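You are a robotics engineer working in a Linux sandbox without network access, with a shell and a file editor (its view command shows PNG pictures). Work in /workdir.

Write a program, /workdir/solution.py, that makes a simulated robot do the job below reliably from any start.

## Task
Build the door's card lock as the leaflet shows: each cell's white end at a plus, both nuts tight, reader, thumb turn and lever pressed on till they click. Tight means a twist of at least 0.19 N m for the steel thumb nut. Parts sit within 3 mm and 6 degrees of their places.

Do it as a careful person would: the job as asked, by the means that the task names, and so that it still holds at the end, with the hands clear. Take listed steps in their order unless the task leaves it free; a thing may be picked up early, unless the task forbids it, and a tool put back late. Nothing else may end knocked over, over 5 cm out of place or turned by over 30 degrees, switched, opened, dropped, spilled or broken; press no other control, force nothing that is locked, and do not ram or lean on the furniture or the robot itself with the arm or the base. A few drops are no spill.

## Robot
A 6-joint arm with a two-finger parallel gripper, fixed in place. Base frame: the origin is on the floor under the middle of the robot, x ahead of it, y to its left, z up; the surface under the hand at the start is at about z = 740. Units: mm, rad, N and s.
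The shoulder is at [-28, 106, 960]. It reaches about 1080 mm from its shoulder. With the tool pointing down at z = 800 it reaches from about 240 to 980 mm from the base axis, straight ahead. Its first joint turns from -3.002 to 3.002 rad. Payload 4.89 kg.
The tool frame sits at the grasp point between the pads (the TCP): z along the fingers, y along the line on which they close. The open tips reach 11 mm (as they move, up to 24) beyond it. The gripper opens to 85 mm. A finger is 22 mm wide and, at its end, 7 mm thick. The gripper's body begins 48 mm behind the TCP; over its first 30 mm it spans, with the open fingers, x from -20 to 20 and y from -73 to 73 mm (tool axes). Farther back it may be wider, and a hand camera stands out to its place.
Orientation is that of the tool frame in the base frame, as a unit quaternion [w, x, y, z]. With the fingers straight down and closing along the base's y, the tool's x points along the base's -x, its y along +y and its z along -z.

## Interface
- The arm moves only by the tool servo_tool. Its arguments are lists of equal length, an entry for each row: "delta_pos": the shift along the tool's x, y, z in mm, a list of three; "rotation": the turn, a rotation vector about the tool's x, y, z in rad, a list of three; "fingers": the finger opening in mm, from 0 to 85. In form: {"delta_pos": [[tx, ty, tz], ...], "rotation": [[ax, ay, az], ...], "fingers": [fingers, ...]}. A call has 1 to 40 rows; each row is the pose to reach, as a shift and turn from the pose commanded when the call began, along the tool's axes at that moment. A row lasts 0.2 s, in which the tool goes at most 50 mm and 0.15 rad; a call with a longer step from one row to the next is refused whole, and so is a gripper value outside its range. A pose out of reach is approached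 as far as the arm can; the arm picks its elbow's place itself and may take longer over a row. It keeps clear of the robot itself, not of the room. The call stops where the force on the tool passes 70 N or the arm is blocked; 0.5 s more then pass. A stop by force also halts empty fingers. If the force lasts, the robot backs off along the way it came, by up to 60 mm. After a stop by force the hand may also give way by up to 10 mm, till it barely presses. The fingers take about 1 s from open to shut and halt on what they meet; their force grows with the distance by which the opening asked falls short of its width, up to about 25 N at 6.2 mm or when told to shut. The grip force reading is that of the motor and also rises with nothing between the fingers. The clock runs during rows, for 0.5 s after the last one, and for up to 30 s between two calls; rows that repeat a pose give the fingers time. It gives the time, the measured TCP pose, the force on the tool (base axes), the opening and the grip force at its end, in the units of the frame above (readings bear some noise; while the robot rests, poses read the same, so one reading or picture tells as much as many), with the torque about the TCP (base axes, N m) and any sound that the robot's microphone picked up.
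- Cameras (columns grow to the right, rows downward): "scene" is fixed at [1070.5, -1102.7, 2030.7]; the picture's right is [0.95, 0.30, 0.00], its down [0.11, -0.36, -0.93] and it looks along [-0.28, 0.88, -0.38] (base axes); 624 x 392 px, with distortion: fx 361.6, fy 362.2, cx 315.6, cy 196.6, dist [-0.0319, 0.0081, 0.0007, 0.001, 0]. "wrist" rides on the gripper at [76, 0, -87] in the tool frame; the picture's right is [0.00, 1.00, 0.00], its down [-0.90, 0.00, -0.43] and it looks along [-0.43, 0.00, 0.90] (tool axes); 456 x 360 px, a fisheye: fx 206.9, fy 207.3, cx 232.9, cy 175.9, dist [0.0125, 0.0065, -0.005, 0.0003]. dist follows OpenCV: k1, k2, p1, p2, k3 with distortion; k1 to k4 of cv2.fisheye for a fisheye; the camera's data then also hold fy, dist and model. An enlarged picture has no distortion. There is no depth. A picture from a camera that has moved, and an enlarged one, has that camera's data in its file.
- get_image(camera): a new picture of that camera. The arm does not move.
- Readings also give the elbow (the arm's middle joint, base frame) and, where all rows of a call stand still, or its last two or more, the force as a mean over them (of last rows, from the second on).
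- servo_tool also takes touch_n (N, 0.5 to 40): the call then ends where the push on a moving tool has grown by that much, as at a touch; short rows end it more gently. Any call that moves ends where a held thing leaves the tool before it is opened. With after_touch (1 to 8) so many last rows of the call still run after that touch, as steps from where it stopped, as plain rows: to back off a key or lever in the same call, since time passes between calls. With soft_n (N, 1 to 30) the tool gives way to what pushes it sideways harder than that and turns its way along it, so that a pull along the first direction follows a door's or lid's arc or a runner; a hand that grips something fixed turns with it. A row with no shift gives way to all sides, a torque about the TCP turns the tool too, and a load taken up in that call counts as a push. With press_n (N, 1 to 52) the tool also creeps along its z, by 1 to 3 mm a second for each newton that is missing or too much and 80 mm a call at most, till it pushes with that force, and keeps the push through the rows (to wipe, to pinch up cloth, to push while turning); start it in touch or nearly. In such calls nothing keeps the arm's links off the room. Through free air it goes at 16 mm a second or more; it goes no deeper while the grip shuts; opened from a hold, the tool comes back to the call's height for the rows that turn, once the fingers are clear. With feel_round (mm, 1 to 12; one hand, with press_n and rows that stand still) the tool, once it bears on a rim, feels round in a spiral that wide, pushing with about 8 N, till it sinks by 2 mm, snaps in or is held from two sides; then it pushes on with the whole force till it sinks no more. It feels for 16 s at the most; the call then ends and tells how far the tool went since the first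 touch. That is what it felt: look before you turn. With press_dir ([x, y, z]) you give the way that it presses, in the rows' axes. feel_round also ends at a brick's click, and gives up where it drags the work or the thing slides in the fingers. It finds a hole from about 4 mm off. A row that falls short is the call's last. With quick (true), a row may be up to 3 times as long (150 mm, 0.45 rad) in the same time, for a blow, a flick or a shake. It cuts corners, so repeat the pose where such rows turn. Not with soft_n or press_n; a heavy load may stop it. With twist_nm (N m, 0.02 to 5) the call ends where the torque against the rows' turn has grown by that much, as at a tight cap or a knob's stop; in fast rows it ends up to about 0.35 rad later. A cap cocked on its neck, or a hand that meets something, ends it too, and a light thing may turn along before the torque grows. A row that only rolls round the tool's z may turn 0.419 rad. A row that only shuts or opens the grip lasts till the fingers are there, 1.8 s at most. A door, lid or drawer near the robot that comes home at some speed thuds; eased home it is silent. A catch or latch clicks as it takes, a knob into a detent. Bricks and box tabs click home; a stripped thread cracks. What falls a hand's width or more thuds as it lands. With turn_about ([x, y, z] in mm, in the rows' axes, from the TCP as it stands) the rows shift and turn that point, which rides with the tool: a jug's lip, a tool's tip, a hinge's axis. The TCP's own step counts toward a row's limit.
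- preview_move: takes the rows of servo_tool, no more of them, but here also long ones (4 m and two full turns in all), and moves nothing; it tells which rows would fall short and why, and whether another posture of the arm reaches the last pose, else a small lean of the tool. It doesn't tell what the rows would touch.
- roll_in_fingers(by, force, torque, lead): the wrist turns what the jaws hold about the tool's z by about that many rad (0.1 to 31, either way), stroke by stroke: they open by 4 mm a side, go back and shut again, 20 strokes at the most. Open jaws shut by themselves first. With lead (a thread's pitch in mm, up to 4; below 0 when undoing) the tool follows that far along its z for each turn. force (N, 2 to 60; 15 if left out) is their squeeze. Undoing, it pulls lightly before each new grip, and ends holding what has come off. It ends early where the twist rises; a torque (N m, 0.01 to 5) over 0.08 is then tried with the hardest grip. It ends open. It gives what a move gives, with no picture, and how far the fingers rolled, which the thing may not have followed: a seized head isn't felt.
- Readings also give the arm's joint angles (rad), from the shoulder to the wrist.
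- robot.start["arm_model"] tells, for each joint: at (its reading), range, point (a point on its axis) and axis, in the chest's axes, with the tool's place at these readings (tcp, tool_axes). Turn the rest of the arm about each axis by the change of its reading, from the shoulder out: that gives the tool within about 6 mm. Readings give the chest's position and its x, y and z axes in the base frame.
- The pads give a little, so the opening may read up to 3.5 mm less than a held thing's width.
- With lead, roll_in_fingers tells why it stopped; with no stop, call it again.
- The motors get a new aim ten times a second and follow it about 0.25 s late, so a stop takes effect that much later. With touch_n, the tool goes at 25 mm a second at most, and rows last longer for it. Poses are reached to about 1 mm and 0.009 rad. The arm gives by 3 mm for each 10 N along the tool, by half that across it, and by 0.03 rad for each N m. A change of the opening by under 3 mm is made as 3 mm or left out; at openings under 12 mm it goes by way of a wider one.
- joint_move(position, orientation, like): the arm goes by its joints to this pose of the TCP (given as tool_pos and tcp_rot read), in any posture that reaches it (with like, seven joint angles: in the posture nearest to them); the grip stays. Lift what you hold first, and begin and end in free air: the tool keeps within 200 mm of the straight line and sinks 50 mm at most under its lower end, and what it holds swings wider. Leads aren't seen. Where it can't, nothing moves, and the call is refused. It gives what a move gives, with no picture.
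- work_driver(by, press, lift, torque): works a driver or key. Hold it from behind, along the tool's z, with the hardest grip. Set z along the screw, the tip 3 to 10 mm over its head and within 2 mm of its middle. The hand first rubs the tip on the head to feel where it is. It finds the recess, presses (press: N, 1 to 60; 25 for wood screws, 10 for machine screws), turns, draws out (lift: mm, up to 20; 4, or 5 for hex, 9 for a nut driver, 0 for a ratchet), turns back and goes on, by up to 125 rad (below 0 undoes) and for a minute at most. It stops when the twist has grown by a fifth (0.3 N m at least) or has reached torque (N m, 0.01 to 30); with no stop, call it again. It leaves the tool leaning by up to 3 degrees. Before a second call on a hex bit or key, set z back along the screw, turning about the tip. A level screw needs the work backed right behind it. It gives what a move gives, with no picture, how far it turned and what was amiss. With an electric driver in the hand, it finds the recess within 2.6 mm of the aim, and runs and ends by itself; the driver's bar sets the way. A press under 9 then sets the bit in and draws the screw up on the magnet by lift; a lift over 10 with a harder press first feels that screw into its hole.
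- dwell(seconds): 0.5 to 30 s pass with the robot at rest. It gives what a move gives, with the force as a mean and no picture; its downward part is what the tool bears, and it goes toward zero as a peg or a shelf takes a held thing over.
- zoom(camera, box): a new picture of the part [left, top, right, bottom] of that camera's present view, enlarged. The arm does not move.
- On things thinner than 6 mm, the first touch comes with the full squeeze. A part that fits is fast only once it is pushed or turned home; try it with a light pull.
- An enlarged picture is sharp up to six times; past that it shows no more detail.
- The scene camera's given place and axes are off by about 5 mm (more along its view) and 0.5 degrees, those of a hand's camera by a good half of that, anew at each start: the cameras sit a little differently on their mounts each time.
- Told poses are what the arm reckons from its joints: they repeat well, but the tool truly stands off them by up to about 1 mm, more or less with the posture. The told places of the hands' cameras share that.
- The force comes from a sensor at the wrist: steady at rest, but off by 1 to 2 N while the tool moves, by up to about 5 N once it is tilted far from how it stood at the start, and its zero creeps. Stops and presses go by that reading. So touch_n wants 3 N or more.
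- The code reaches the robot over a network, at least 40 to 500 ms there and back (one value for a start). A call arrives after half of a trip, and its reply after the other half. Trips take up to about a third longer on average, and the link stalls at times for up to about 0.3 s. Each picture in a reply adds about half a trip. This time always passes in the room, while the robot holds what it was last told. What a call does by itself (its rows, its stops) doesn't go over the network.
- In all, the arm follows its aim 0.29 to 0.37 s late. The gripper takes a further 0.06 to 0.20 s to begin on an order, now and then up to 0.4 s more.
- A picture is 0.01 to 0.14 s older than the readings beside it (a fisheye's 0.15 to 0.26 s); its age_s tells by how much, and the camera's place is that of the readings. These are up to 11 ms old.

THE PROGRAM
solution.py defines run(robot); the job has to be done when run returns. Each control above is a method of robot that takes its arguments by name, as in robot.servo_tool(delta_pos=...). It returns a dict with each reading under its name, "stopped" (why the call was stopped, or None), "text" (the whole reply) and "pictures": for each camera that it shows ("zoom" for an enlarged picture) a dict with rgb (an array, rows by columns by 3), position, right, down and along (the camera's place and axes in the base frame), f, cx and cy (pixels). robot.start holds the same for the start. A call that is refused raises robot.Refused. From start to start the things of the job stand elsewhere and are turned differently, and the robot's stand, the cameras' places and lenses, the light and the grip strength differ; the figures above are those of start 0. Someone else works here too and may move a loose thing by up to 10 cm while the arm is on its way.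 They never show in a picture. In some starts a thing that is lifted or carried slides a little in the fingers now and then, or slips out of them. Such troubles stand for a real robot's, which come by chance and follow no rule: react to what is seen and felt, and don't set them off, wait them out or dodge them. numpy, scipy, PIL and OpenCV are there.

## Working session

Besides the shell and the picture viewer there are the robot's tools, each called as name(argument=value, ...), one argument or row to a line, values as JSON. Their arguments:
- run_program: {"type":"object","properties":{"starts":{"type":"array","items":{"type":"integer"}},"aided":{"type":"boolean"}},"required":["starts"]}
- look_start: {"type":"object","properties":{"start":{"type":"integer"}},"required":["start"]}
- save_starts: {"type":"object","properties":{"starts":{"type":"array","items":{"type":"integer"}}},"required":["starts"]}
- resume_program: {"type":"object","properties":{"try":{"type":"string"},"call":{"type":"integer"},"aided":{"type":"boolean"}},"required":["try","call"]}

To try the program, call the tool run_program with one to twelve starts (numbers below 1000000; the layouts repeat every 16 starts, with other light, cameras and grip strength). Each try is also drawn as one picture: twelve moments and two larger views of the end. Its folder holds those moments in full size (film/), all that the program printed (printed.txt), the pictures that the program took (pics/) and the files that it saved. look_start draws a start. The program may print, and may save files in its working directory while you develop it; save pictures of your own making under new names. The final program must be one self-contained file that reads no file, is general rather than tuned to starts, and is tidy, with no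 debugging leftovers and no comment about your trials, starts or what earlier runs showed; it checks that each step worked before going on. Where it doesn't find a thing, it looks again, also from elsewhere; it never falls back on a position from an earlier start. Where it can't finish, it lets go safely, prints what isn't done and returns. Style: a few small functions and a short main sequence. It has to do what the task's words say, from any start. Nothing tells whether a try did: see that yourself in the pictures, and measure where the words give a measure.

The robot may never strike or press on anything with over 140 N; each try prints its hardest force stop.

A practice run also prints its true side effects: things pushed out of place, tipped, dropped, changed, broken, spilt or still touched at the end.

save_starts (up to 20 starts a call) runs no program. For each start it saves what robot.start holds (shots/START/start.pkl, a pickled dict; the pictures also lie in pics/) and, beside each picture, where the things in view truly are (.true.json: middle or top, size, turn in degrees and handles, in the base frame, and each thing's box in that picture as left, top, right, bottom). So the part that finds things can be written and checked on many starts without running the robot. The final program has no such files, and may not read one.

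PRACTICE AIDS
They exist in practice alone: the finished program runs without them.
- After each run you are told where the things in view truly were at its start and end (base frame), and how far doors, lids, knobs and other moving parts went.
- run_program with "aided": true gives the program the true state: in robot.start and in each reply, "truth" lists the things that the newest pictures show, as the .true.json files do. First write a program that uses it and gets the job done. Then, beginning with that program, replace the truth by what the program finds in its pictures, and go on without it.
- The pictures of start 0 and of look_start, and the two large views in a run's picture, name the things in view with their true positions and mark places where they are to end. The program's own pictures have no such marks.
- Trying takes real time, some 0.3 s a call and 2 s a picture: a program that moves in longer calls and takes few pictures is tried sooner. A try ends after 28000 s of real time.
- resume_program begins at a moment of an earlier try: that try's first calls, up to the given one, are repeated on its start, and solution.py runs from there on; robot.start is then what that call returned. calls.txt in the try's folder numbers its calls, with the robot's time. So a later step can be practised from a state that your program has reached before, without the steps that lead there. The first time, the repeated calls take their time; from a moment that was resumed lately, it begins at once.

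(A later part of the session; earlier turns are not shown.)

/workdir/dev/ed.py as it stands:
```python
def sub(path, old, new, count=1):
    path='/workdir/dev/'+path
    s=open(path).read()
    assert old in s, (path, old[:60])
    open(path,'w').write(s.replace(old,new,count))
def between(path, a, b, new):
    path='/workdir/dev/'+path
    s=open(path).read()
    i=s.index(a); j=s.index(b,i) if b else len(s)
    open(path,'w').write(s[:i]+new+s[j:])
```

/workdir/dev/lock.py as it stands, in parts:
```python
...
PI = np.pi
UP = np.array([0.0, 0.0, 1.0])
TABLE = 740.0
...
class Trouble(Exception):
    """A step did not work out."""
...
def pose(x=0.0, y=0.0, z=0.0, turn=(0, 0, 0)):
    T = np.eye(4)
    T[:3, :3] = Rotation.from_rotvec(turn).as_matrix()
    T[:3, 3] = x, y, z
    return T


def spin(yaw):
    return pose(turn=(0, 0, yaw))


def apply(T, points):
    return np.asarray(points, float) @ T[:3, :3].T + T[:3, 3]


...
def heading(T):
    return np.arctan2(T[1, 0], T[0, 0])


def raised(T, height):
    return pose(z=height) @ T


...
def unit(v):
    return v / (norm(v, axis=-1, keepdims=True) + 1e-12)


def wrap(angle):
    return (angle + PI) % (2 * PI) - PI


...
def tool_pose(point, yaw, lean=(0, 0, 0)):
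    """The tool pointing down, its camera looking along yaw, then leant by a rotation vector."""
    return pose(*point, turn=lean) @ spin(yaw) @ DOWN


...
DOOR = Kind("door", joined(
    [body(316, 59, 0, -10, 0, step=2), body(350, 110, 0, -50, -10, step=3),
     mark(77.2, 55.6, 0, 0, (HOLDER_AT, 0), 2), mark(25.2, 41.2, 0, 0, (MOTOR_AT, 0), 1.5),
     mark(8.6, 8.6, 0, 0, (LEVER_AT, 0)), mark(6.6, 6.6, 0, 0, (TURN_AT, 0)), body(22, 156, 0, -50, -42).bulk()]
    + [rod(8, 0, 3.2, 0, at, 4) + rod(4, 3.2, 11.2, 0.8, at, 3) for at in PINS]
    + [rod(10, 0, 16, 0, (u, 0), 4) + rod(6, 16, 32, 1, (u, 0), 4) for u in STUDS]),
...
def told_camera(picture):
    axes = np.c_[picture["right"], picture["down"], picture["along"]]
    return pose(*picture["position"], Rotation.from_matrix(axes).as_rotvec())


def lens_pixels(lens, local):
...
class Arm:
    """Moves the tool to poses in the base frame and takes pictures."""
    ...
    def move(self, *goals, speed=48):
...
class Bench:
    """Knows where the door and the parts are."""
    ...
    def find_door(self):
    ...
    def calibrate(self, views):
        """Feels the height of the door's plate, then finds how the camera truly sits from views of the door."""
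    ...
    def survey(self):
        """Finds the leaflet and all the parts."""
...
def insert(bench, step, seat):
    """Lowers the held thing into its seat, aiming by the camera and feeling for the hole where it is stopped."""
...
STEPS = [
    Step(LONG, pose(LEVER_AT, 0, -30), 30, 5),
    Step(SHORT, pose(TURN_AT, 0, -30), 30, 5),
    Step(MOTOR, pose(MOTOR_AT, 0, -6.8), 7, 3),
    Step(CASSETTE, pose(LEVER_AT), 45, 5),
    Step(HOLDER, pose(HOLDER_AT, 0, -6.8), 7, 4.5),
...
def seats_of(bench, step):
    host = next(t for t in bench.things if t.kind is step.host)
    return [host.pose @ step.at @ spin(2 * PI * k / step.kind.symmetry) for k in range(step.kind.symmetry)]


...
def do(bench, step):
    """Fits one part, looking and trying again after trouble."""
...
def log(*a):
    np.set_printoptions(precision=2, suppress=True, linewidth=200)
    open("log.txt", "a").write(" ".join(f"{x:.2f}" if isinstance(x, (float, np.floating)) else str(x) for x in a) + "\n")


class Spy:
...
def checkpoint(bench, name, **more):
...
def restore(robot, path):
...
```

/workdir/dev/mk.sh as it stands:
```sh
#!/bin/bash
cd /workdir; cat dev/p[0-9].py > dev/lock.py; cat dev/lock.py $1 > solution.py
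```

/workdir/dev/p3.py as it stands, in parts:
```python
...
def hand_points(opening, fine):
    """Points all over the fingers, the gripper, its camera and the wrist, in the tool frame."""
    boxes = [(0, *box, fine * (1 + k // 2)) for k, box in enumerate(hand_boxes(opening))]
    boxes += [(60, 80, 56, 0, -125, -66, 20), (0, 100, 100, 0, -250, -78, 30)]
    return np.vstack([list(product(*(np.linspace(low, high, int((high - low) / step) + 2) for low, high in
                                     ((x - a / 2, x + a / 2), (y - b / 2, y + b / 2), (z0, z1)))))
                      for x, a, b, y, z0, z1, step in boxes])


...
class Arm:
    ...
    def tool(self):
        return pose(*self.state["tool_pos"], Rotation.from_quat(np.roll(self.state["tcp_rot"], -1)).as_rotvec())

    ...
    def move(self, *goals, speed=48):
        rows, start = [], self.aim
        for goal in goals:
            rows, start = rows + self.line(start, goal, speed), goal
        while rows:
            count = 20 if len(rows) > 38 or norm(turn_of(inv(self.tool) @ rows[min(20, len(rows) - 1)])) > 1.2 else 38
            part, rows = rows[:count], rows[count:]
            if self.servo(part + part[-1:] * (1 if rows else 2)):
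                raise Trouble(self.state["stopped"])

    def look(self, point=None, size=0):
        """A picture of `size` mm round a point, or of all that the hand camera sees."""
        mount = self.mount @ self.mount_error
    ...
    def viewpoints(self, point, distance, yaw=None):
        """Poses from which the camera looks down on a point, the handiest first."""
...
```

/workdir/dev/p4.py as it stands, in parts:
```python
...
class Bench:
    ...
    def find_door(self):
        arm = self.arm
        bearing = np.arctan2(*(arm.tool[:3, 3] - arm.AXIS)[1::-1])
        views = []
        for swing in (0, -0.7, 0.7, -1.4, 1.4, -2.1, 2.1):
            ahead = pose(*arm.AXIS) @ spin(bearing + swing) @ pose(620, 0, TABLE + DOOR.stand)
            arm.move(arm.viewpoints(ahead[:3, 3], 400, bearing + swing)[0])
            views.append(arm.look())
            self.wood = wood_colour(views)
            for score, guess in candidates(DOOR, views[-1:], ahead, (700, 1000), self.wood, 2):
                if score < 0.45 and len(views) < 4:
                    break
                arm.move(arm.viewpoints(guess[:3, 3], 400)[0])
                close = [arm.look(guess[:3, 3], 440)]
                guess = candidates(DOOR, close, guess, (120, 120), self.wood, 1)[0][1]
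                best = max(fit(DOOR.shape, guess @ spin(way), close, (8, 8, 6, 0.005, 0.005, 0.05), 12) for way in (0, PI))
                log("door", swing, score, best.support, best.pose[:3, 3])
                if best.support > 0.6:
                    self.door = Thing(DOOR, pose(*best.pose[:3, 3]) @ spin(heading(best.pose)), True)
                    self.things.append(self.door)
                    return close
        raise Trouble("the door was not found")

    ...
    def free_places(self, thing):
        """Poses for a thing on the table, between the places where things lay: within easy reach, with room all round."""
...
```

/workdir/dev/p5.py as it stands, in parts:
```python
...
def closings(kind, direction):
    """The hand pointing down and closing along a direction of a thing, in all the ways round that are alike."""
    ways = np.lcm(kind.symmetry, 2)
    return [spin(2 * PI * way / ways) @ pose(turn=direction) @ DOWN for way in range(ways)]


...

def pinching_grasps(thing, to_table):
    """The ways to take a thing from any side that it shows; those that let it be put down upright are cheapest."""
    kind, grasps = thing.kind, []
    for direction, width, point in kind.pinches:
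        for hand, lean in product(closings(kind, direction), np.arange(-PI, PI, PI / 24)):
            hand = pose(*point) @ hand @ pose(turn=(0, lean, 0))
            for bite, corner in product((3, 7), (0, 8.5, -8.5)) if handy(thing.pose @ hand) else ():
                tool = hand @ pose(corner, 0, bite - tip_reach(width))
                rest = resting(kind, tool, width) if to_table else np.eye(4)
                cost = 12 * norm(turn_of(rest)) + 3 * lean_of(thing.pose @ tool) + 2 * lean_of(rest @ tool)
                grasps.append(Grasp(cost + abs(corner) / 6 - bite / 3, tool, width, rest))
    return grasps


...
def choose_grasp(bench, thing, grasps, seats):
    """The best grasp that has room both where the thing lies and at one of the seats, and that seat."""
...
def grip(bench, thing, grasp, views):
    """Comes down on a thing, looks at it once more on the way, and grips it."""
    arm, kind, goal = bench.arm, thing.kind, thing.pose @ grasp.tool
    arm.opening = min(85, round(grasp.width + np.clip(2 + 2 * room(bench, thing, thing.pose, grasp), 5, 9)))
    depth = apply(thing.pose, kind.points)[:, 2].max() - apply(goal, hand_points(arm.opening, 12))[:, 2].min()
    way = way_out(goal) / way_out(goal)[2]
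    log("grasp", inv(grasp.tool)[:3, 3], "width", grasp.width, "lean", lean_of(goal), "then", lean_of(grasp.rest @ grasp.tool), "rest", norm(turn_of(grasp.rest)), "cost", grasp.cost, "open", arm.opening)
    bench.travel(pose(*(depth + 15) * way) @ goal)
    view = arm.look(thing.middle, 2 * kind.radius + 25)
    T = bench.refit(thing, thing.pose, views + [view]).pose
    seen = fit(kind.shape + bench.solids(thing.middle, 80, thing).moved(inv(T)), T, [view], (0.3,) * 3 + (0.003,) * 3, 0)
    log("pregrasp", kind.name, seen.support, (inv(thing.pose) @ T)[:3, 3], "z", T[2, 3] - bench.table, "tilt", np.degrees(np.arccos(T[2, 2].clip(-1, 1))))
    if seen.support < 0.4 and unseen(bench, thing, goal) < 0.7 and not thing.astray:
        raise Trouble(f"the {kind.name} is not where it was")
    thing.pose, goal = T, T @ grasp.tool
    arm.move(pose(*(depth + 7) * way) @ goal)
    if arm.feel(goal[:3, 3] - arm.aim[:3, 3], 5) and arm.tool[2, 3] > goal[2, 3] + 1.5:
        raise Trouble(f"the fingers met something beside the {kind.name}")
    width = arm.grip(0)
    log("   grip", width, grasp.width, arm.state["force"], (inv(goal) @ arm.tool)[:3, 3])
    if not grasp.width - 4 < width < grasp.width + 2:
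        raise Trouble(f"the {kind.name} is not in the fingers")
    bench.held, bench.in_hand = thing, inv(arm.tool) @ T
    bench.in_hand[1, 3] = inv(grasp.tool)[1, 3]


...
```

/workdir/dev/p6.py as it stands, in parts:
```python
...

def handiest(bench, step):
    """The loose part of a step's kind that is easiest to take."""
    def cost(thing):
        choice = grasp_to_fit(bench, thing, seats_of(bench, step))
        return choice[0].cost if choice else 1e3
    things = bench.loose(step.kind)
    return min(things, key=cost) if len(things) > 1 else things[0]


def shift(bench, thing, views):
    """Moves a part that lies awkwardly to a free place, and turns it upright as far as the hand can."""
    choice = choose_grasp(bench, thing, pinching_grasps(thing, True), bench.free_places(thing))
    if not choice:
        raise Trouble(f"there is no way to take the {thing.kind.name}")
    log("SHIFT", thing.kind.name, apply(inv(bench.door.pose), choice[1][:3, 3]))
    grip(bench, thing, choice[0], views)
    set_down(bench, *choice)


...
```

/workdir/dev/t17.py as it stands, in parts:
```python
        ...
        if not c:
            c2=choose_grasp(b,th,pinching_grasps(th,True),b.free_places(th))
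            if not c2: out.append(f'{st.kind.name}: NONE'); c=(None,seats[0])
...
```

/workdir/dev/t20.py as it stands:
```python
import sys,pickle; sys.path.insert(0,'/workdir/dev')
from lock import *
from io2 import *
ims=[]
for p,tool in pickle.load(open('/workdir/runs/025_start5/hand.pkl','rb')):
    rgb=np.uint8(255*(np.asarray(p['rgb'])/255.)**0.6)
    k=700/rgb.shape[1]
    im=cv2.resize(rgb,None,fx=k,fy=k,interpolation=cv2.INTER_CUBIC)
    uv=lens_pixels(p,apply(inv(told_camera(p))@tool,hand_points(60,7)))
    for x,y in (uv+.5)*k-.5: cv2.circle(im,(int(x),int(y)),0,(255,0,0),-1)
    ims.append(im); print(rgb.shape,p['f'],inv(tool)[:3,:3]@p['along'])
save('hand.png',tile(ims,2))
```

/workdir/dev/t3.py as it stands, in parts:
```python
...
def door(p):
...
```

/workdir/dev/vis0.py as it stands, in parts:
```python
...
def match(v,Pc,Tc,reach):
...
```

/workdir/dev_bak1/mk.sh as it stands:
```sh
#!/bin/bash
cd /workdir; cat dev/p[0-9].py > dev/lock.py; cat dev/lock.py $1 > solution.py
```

View /workdir/pics/hand.png

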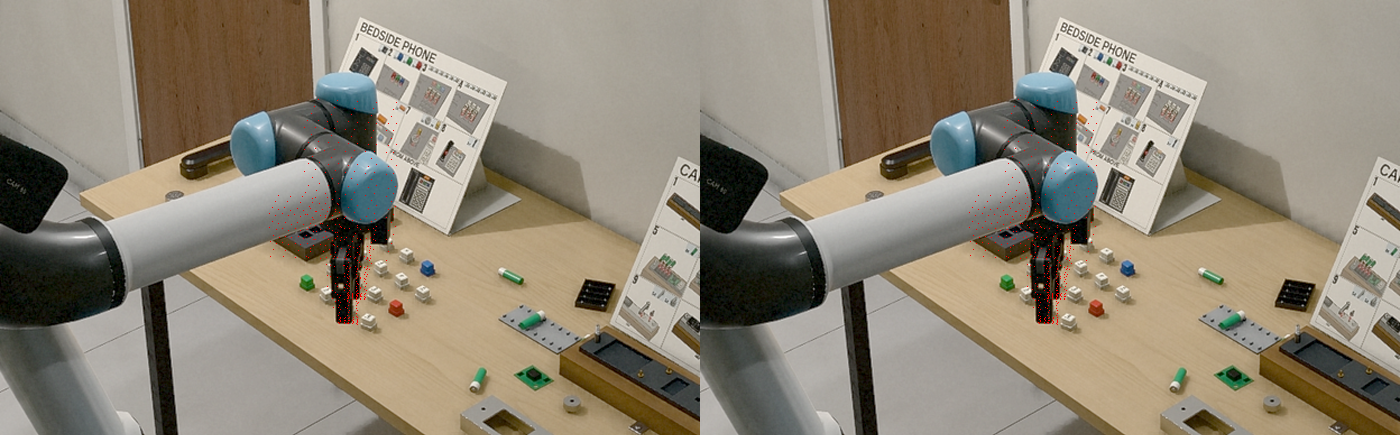

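View /workdir/pics/leaf.png

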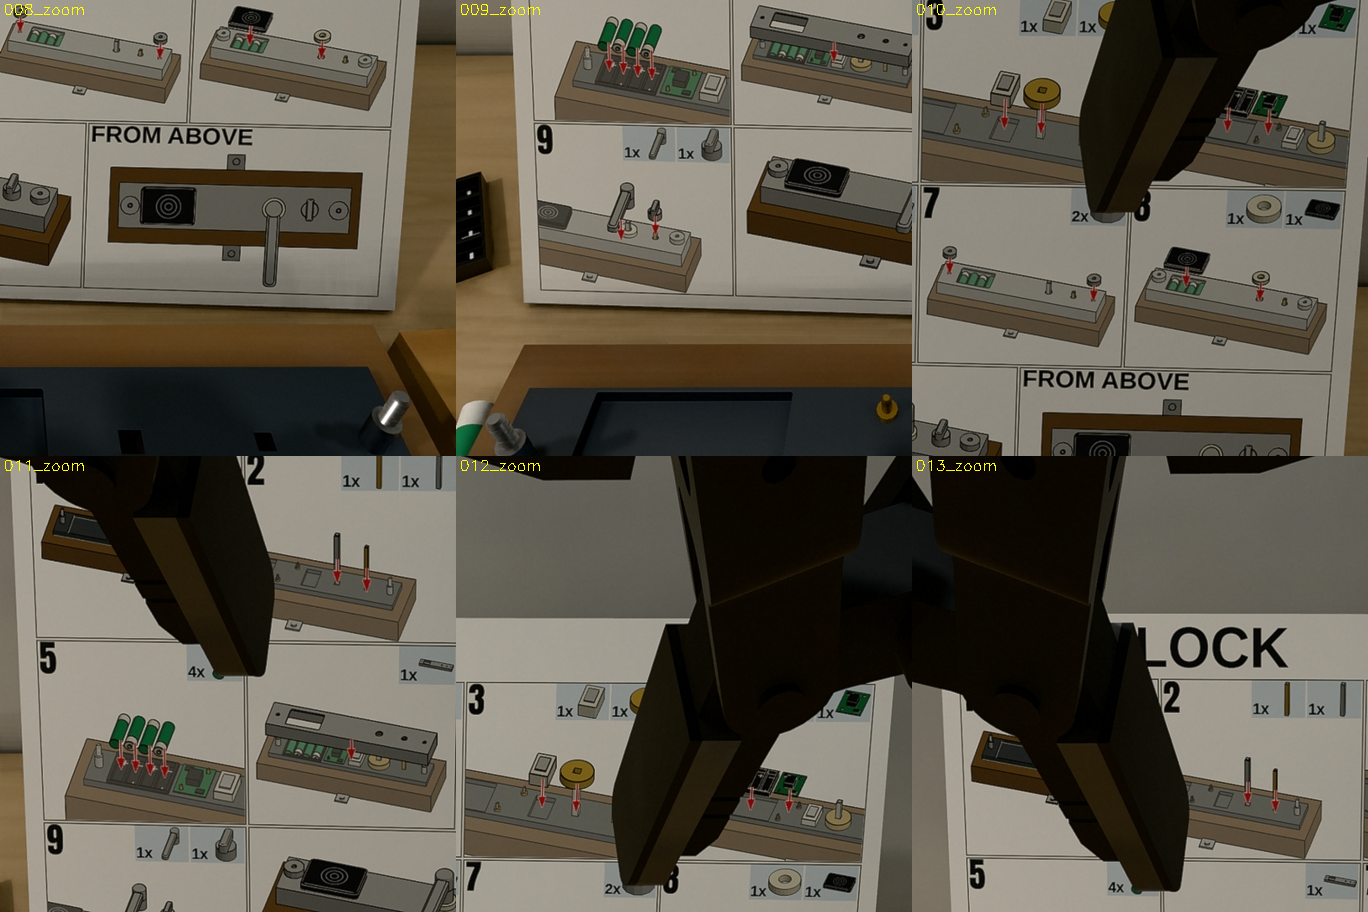

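```bash
cd /workdir && cat runs/025_start5/calls.txt | cut -c1-200 | head; cat runs/025_start5/texts.txt | cut -c1-400 | head -8; cat runs/025_start5/log.txt; python - <<'EOF'
import cv2,numpy as np
im=cv2.imread('/workdir/runs/025_start5/pics/002_zoom.png')[110:310,240:400]
im=np.uint8(255*(im/255.)**0.45)
cv2.imwrite('/workdir/pics/hand.png',cv2.resize(im,None,fx=4,fy=4,interpolation=cv2.INTER_CUBIC))
EOF
```

```text
1 2.6 s servo_tool
2 2.8 s zoom
3 3.9 s servo_tool
4 4.1 s zoom
5 8.3 s servo_tool
6 8.4 s zoom
7 8.7 s zoom
8 9.0 s zoom
9 9.3 s zoom
10 9.6 s zoom
41 servo_tool [] [222.7, 319.7, 1087.8] [-0.3, 0.1, -0.2] [-0.02, -0.04, 0.0] 60.3 out of reach, approached as far as the arm can: row 9 (row 9: the arm would meet the robot's body; short by 32.0 mm and 0.017 rad)
42 zoom [('camera', 'scene')] None None None None 
43 servo_tool [] [222.7, 319.9, 1087.8] [-0.5, -0.1, 0.1] [0.02, -0.06, 0.01] 60.3 out of reach, approached as far as the arm can: row 1 (row 1: the arm would meet the robot's body; short by 27.0 mm and 0.07 rad)
44 zoom [('camera', 'scene')] None None None None 
45 servo_tool [] [660.9, 532.0, 1019.5] [-0.6, 0.4, 0.4] [-0.08, -0.06, -0.05] 60.3 
46 zoom [('camera', 'wrist')] None None None None 
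47 zoom [('camera', 'wrist')] None None None None 
48 zoom [('camera', 'wrist')] None None None None 
      resid [ 377.3 -569.7  212.2] [-331.33   21.36 -110.96] False {}
      resid [ 377.3 -569.9  212.2] [ -319.41  -430.42 -1623.37] False {}
      resid [0.18 0.61 0.21] [-0.81 -1.98  2.16] False {}
```

View /workdir/pics/hand.png

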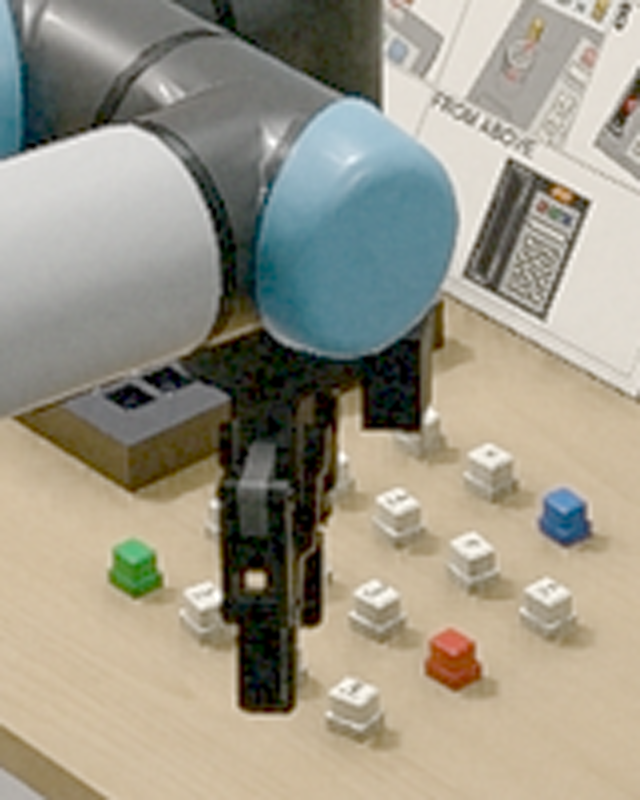

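```bash
cd /workdir && cat > dev/e8.py <<'EOF'


def run(robot):
    bench, _ = restore(robot, "/workdir/runs/023_start5/cp_0.pkl")
    arm = bench.arm
    arm.state = robot.start; arm.aim = arm.tool
    sc = robot.start["pictures"]["scene"]
    cam = told_camera(sc)
    import pickle
    out = []
    arm.opening = 60
    arm.move(tool_pose([600, 400, 1200], 0.8), tool_pose([700, 0, 1300], 0))
    P = np.array([700, -350, 1350.])
    way = np.arctan2(*(P - cam[:3, 3])[1::-1])
    for yaw in (way - PI / 2, way - PI, way - 1.5 * PI):
        T = tool_pose(P, yaw, 0.6 * np.cross(-UP, -unit((P - cam[:3, 3]) * [1, 1, 0])))
        arm.move(T)
        loc = apply(inv(cam) @ arm.tool, [[0, 0, -110]])
        c = lens_pixels(sc, loc)[0]
        p = arm.robot.zoom(camera="scene", box=[c[0] - 95, c[1] - 60, c[0] + 95, c[1] + 60])["pictures"]["zoom"]
        out.append((p, arm.tool))
    pickle.dump(out, open("hand.pkl", "wb"))
EOF
bash dev/mk.sh dev/e8.py
```

```text
(no output)
```

run_program(
  starts=[5],
  aided=true,
)

```text
start 5: the program crashed; ended at 15 s after 7 calls; force stops 0; side effects: none; picture: runs/026_start5/film.png
truly, at the start (base frame, mm): spring cassette middle [992.0, 403.0, 746.0], turned 98.0 degrees; clutch motor middle [692.0, 363.0, 750.0], turned 65.0 degrees; circuit board middle [472.0, 623.0, 746.0], turned 40.0 degrees; cell holder middle [581.0, 849.0, 745.0], turned 74.0 degrees; green cell middle [436.0, 903.0, 747.0], turned 139.0 degrees; green cell middle [385.0, 606.0, 747.0], turned -105.0 degrees; green cell middle [552.0, 701.0, 747.0], turned 56.0 degrees; lock cover middle [498.0, 404.0, 754.0], turned -45.0 degrees; nylon bush middle [799.0, 252.0, 744.0], turned -48.0 degrees; steel thumb nut middle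 [530.0, 549.0, 747.0], turned -90.0 degrees; card reader middle [736.0, 170.0, 747.0], turned 6.0 degrees; thumb turn middle [632.0, 395.0, 754.0], turned -89.0 degrees; lever handle middle [880.0, 323.0, 791.0], turned -41.0 degrees; zero button middle [202.0, 753.0, 751.0], turned -32.0 degrees; one button middle [163.0, 792.0, 751.0], turned -49.0 degrees; five button middle [124.0, 831.0, 751.0], turned -55.0 degrees
truly, at the end (base frame, mm): short spindle middle [878.0, 391.0, 777.0], turned -41.0 degrees; spring cassette middle [992.0, 403.0, 746.0], turned 98.0 degrees; clutch motor middle [692.0, 363.0, 750.0], turned 65.0 degrees; circuit board middle [472.0, 623.0, 746.0], turned 40.0 degrees; lock cover middle [498.0, 404.0, 754.0], turned -45.0 degrees; nylon bush middle [799.0, 252.0, 744.0], turned -48.0 degrees; steel thumb nut middle [530.0, 549.0, 747.0], turned -90.0 degrees; steel thumb nut middle [673.0, 443.0, 747.0], turned 32.0 degrees; card reader middle [736.0, 170.0, 747.0], turned 6.0 degrees; thumb turn middle [632.0, 395.0, 754.0], turned -89.0 degrees; lever handle middle [880.0, 323.0, 791.0], turned -41.0 degrees
Traceback (most recent call last):
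  File "solution.py", line 570, in call
    self.state = getattr(self.robot, control)(**arguments)
                 ~~~~~~~~~~~~~~~~~~~~~~~~~~~~^^^^^^^^^^^^^
  File "solution.py", line 1336, in call
    r = getattr(self.robot, name)(**k)
Refused: row 1 steps farther than a row can; nothing moved

During handling of the above exception, another exception occurred:

Traceback (most recent call last):
  File "solution.py", line 1397, in run
    arm.move(T)
    ~~~~~~~~^^^
  File "solution.py", line 608, in move
    if self.servo(part + part[-1:] * (1 if rows else 2)):
       ~~~~~~~~~~^^^^^^^^^^^^^^^^^^^^^^^^^^^^^^^^^^^^^^^
  File "solution.py", line 580, in servo
    stopped = self.call("servo_tool", delta_pos=[T[:3, 3].tolist() for T in steps],
  File "solution.py", line 572, in call
    raise Trouble(f"a move was refused: {refusal}")
<run_path>.Trouble: a move was refused: row 1 steps farther than a row can; nothing moved
```

```bash
cd /workdir && sed -i 's/025_start5/026_start5/; s/\*\*0.6/**0.5/; s/ims.append(im);/ims.append(im[:,170:530]);/; s/k=700/k=1100/; s/im\[:,170:530\]/im[:,330:790]/; s/tile(ims,2)/tile(ims,3)/' dev/t20.py; python dev/t20.py; cut -c1-300 runs/026_start5/texts.txt
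```

```text
41 servo_tool [] [700.6, 0.8, 1300.2] [0.2, 0.4, 0.0] [-0.06, 0.04, 0.03] 60.3 
42 servo_tool [] [698.8, -247.7, 1333.3] [0.7, -0.8, 0.5] [0.14, 0.05, -0.05] 60.3 out of reach, approached as far as the arm can: row 7 (row 7: joint 3 at its end (1 is at the shoulder); short by 11.0 mm and 0.017 rad)
43 zoom [('camera', 'scene')] None None None None 
44 servo_tool [] [697.0, -276.9, 1336.7] [0.5, -0.4, 0.4] [0.11, 0.05, -0.02] 60.3 out of reach, approached as far as the arm can: row 6 (row 6: joint 3 at its end (1 is at the shoulder); short by 5.0 mm and 0.052 rad)
45 zoom [('camera', 'scene')] None None None None 
46 servo_tool [] [696.5, -298.0, 1338.9] [0.7, -0.3, -0.2] [0.07, 0.07, -0.06] 60.3 out of reach, approached as far as the arm can: row 10 (row 10: joint 3 at its end (1 is at the shoulder); short by 4.0 mm and 0.122 rad)Traceback (most recent call last):
  File "/workdir/dev/t20.py", line 5, in <module>
    for p,tool in pickle.load(open('/workdir/runs/026_start5/hand.pkl','rb')):
                              ~~~~^^^^^^^^^^^^^^^^^^^^^^^^^^^^^^^^^^^^^^^^^^
FileNotFoundError: [Errno 2] No such file or directory: '/workdir/runs/026_start5/hand.pkl'
```

View /workdir/pics/hand.png

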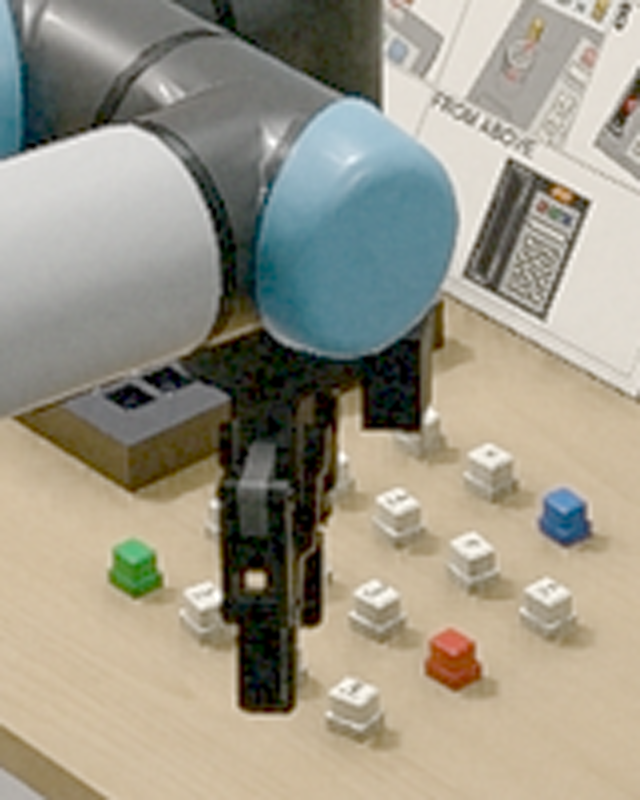

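```bash
cd /workdir && python - <<'EOF'
import sys; sys.path.insert(0,'/workdir/dev')
from ed import *
sub('e8.py','''    arm.move(tool_pose([600, 400, 1200], 0.8), tool_pose([700, 0, 1300], 0))
    P = np.array([700, -350, 1350.])''','''    arm.move(tool_pose([600, 400, 1100], 0.8), tool_pose([700, 0, 1100], 0))
    P = np.array([850, -100, 1100.])''')
sub('e8.py','for yaw in (way - PI / 2, way - PI, way - 1.5 * PI):','for yaw in (0.65, -0.9, -2.5):')
sub('e8.py','0.6 * np.cross(-UP, -unit((P - cam[:3, 3]) * [1, 1, 0]))','(0, -1.3, 0)')
sub('p3.py','''                raise Trouble(self.state["stopped"])
''','''                raise Trouble(self.state["stopped"])
            if norm(part[-1][:3, 3] - self.tool[:3, 3]) > 8:
                raise Trouble("the arm cannot get there")
''')
EOF
bash dev/mk.sh dev/e8.py
```

```text
(no output)
```

run_program(
  starts=[5],
  aided=true,
)

```text
start 5: the program ran to its end; ended at 21 s after 7 calls; force stops 0; side effects: none; picture: runs/027_start5/film.png
truly, at the start (base frame, mm): spring cassette middle [992.0, 403.0, 746.0], turned 98.0 degrees; clutch motor middle [692.0, 363.0, 750.0], turned 65.0 degrees; circuit board middle [472.0, 623.0, 746.0], turned 40.0 degrees; cell holder middle [581.0, 849.0, 745.0], turned 74.0 degrees; green cell middle [436.0, 903.0, 747.0], turned 139.0 degrees; green cell middle [385.0, 606.0, 747.0], turned -105.0 degrees; green cell middle [552.0, 701.0, 747.0], turned 56.0 degrees; lock cover middle [498.0, 404.0, 754.0], turned -45.0 degrees; nylon bush middle [799.0, 252.0, 744.0], turned -48.0 degrees; steel thumb nut middle [530.0, 549.0, 747.0], turned -90.0 degrees; card reader middle [736.0, 170.0, 747.0], turned 6.0 degrees; thumb turn middle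 [632.0, 395.0, 754.0], turned -89.0 degrees; lever handle middle [880.0, 323.0, 791.0], turned -41.0 degrees; zero button middle [202.0, 753.0, 751.0], turned -32.0 degrees; one button middle [163.0, 792.0, 751.0], turned -49.0 degrees; five button middle [124.0, 831.0, 751.0], turned -55.0 degrees
truly, at the end (base frame, mm): long spindle middle [845.0, 419.0, 783.0], turned -41.0 degrees; short spindle middle [878.0, 391.0, 777.0], turned -41.0 degrees; spring cassette middle [992.0, 403.0, 746.0], turned 98.0 degrees; circuit board middle [472.0, 623.0, 746.0], turned 40.0 degrees; cell holder middle [581.0, 849.0, 745.0], turned 74.0 degrees; green cell middle [436.0, 903.0, 747.0], turned 139.0 degrees; green cell middle [472.0, 765.0, 751.0], turned 45.0 degrees; green cell middle [385.0, 606.0, 747.0], turned -105.0 degrees; lock cover middle [498.0, 404.0, 754.0], turned -45.0 degrees; nylon bush middle [799.0, 252.0, 744.0], turned -48.0 degrees; steel thumb nut middle [530.0, 549.0, 747.0], turned -90.0 degrees; card reader middle [736.0, 170.0, 747.0], turned 6.0 degrees; lever handle middle [880.0, 323.0, 791.0], turned -41.0 degrees; black name tab middle [940.0, -28.0, 759.0], turned -45.0 degrees; green name tab middle [969.0, 0.0, 759.0], turned -45.0 degrees; tab block middle [969.0, 0.0, 747.0], turned -45.0 degrees
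```

```bash
cd /workdir && sed -i 's/026_start5/027_start5/; s/im\[:,330:790\]/im[150:560,200:900]/; s/tile(ims,3)/tile(ims,2)/' dev/t20.py; python dev/t20.py; cut -c1-300 runs/027_start5/texts.txt
```

```text
(388, 624, 3) 1208.7 [-0.24583958  0.96477377  0.09381948]
(388, 624, 3) 1208.7 [0.95736564 0.27078533 0.10076681]
(388, 624, 3) 1207.9 [ 0.23965855 -0.96627666  0.09434403]
41 servo_tool [] [700.5, 0.6, 1100.3] [0.1, 0.1, 0.0] [-0.01, 0.02, 0.01] 60.3 
42 servo_tool [] [850.7, -99.2, 1100.4] [-0.5, 1.2, 0.7] [-0.01, 0.11, -0.15] 60.3 
43 zoom [('camera', 'scene')] None None None None 
44 servo_tool [] [850.5, -99.5, 1100.2] [-0.5, 1.4, 1.4] [-0.03, 0.21, -0.19] 60.3 
45 zoom [('camera', 'scene')] None None None None 
46 servo_tool [] [850.4, -99.5, 1100.2] [-0.6, 1.2, 0.6] [-0.04, 0.1, -0.16] 60.3 
47 zoom [('camera', 'scene')] None None None None 
```

View /workdir/pics/hand.png

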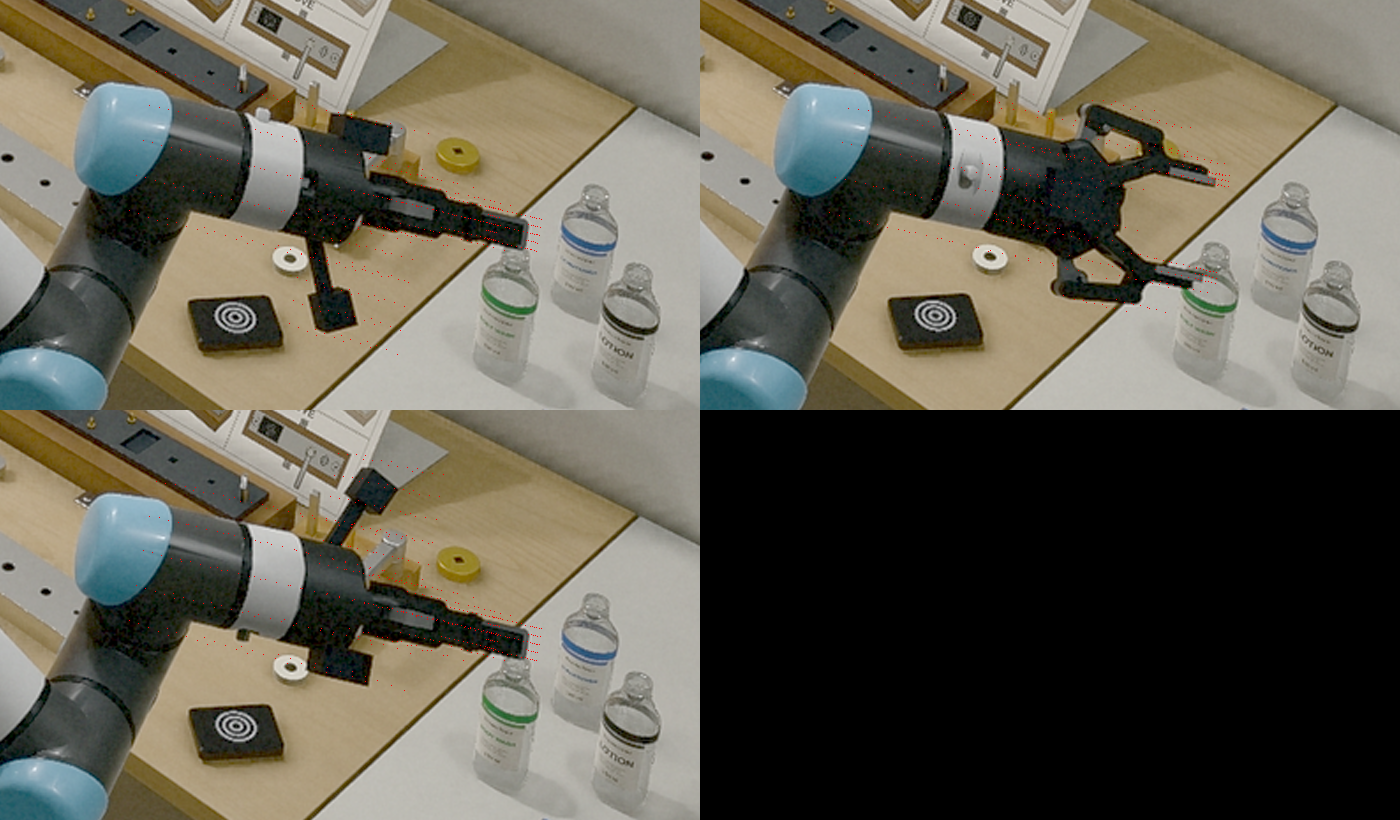

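```bash
cd /workdir
python - <<'EOF'
import sys; sys.path.insert(0,'/workdir/dev')
from ed import *
sub('p3.py','''    boxes += [(60, 80, 56, 0, -125, -66, 20), (0, 100, 100, 0, -250, -78, 30)]
''','''    boxes += [(82, 40, 34, 0, -118, -75, 14), (0, 130, 18, 0, -125, -95, 14), (-40, 36, 46, 0, -122, -74, 14),
              (0, 84, 50, 0, -250, -83, 25), (0, 50, 84, 0, -250, -78, 25)]
''')
sub('p5.py','''def pinching_grasps(thing, to_table):
    """The ways to take a thing from any side that it shows; those that let it be put down upright are cheapest."""
    kind, grasps = thing.kind, []
    for direction, width, point in kind.pinches:
        for hand, lean in product(closings(kind, direction), np.arange(-PI, PI, PI / 24)):
            hand = pose(*point) @ hand @ pose(turn=(0, lean, 0))
''','''def pinching_grasps(thing, to_table, skew=0):
    """The ways to take a thing from any side that it shows; those that let it be put down upright are cheapest.

    With a skew the hand stands turned by that much, and the thing swings into line as the fingers shut.
    """
    kind, grasps = thing.kind, []
    for direction, width, point in kind.pinches:
        width = round(width / np.cos(skew) + 30 * abs(np.tan(skew)), 1)
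        for hand, lean in product(closings(kind, direction), np.arange(-PI, PI, PI / 24)) if width < 80 else ():
            hand = pose(*point, skew * thing.pose[2, :3]) @ hand @ pose(turn=(0, lean, 0))
''')
sub('p5.py','if not grasp.width - 4 < width < grasp.width + 2:','if not max(2, grasp.width - 18) < width < grasp.width + 2:')
sub('p6.py','''    choice = choose_grasp(bench, thing, pinching_grasps(thing, True), bench.free_places(thing))
    if not choice:
        raise Trouble(f"there is no way to take the {thing.kind.name}")
''','''    choice = grasp_to_shift(bench, thing)
    if not choice:
        raise Trouble(f"there is no way to take the {thing.kind.name}")
''')
sub('p6.py','''def handiest(''','''def grasp_to_shift(bench, thing):
    places = bench.free_places(thing)
    choices = (choose_grasp(bench, thing, pinching_grasps(thing, True, skew), places) for skew in (0, 0.18, -0.18, 0.33, -0.33))
    return next(filter(None, choices), None)


def handiest(''')
sub('t17.py','choose_grasp(b,th,pinching_grasps(th,True),b.free_places(th))','grasp_to_shift(b,th)')
sub('p4.py','''        views = []
        for swing in (0, -0.7, 0.7, -1.4, 1.4, -2.1, 2.1):
            ahead = pose(*arm.AXIS) @ spin(bearing + swing) @ pose(620, 0, TABLE + DOOR.stand)
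            arm.move(arm.viewpoints(ahead[:3, 3], 400, bearing + swing)[0])
''','''        views = []
        for swing in 0.7 * np.array([0, -1, 0, 1, 2, 1, 0, -1, -2, -3]):
            ahead = pose(*arm.AXIS) @ spin(bearing + swing) @ pose(620, 0, TABLE + DOOR.stand)
            arm.move(arm.viewpoints(ahead[:3, 3], 400, bearing + swing)[0])
''')
EOF
export OMP_NUM_THREADS=1; bash dev/mk.sh dev/e6.py; time python dev/t17.py 023_start5 023_start1 023_start2 023_start3; grep -h "^door" runs/023*/log.txt
```

```text
023_start5 short spindle: cost 1.2 lean 0.12 room 9.9 t 0.2 | spring cassette: shift w42.0 lean 0.52 rest 0.00 room 3.8 t 1.7 | cell holder: shift w60.8 lean 0.52 rest 0.00 room 1.3 t 3.0 | circuit board: cost 2.4 lean 0.24 room 5.0 t 0.2 | cell: cost 0.0 lean 0.00 room 1.8 t 3.0 | cell: cost 0.0 lean 0.02 room 2.6 t 1.9 | cell: shift w50.2 lean 0.39 rest 0.00 room 1.2 t 2.0 | lever: cost 2.4 lean 0.24 room 16.4 t 0.0
023_start1 spring cassette: shift w42.0 lean 0.26 rest 0.00 room 11.5 t 1.4 | cell: cost 1.2 lean 0.12 room 8.3 t 0.2 | cell: cost 1.2 lean 0.12 room 12.8 t 0.1 | cell: shift w50.2 lean 0.39 rest 0.00 room 29.8 t 1.8 | cell: shift w14.0 lean 0.65 rest 0.00 room 5.1 t 1.8 | nylon bush: shift w32.0 lean 0.00 rest 0.00 room 8.7 t 3.2
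023_start2 short spindle: cost 1.2 lean 0.12 room 9.9 t 0.1 | clutch motor: shift w40.0 lean 0.39 rest 0.00 room 18.3 t 1.1 | cell: cost 8.4 lean 0.24 room 1.5 t 5.5 | cell: shift w14.0 lean 0.00 rest 0.00 room 5.2 t 5.1 | lever: cost 2.4 lean 0.24 room 16.4 t 0.0
023_start3 long spindle: cost 1.2 lean 0.12 room 9.0 t 0.0 | short spindle: cost 2.4 lean 0.24 room 2.2 t 0.0 | cell: cost 0.3 lean 0.00 room 17.9 t 1.0 | cell: cost 0.3 lean 0.00 room 11.7 t 0.9 | cell: cost 1.5 lean 0.12 room 4.1 t 1.5 | cell: shift w50.2 lean 0.65 rest 0.00 room 47.9 t 2.9
door 0 0.69 0.85 [638.73 585.86 792.55]
door 0 0.65 0.82 [866.17  17.78 786.61]
door 0 0.66 0.80 [676.21 476.16 788.17]
door -0.70 0.70 0.81 [674.2  473.07 789.22]
door 0 0.67 0.82 [670.67 543.17 792.53]
door -0.70 0.70 0.85 [675.58 542.09 793.81]
real	0m51.623s
user	0m51.166s
sys	0m0.448s
```

```bash
cd /workdir && cat > dev/e6.py <<'EOF'


def log_truth(bench, step):
    seat = seats_of(bench, step)[0]
    mid = apply(seat, step.kind.middle)
    near = [t for t in bench.arm.robot.truth or [] if step.kind.name.split()[-1] in t["name"] and "holder" not in t["name"].replace(step.kind.name, "") and "rest" not in t["name"]]
    if near:
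        t = min(near, key=lambda t: norm(np.subtract(t["centre"], mid)))
        log("TRUTH", step.kind.name, (np.subtract(t["centre"], mid) @ bench.door.pose[:3, :3]).round(1), "yaw", round(np.degrees(wrap(np.radians(t["yaw"]) - heading(seat)))), "tilt", t["tilt"])


def finish(bench, first=0):
    import time
    try:
        for n, step in list(enumerate(STEPS))[first:]:
            log("cpu", time.process_time(), time.time() % 10000)
            checkpoint(bench, f"{n}")
            do(bench, step)
            log_truth(bench, step)
        bench.arm.move(raised(bench.arm.aim, 100))
        log("ALL DONE", bench.arm.state["clock"], bench.arm.robot.calls)
    except Trouble as t:
        log("GAVE UP", t)
    checkpoint(bench, "end")


def run(robot):
    bench = Bench(Arm(Spy(robot)))
    bench.calibrate(bench.find_door())
    bench.survey()
    finish(bench)
EOF
cat > dev/sum.sh <<'EOF'
#!/bin/bash
# sum.sh run-prefix
cd /workdir
for d in runs/$1*; do echo "== $d"; grep -E "TROUBLE|SHIFT|GAVE|ALL DONE|   truth" $d/log.txt | cut -c1-220; grep TRUTH $d/log.txt | python -c "
import sys,re
o=[]
for l in sys.stdin:
    m=re.match(r'TRUTH (.*) \[(.*)\] yaw (\S+) tilt (\S+)',l)
    if not m: continue
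    d=[float(x) for x in m[2].split()]; y=float(m[3]); n=m[1]
    sym={'cell':360,'lever':360,'lock cover':360,'thumb nut':1,'nylon bush':1,'long spindle':90,'short spindle':90,'spring cassette':90}.get(n,180)
    y=(y+sym/2)%sym-sym/2
    if max(map(abs,d))>1.6 or abs(y)>3 or float(m[4])>1: o.append(f'{n} {d} yaw {y} tilt {m[4]}')
print('   off:',' | '.join(o))"; grep -c "feel round" $d/log.txt | sed 's/^/   feel rounds: /'; done
EOF
chmod +x dev/sum.sh; bash dev/mk.sh dev/e6.py
```

```text
(no output)
```

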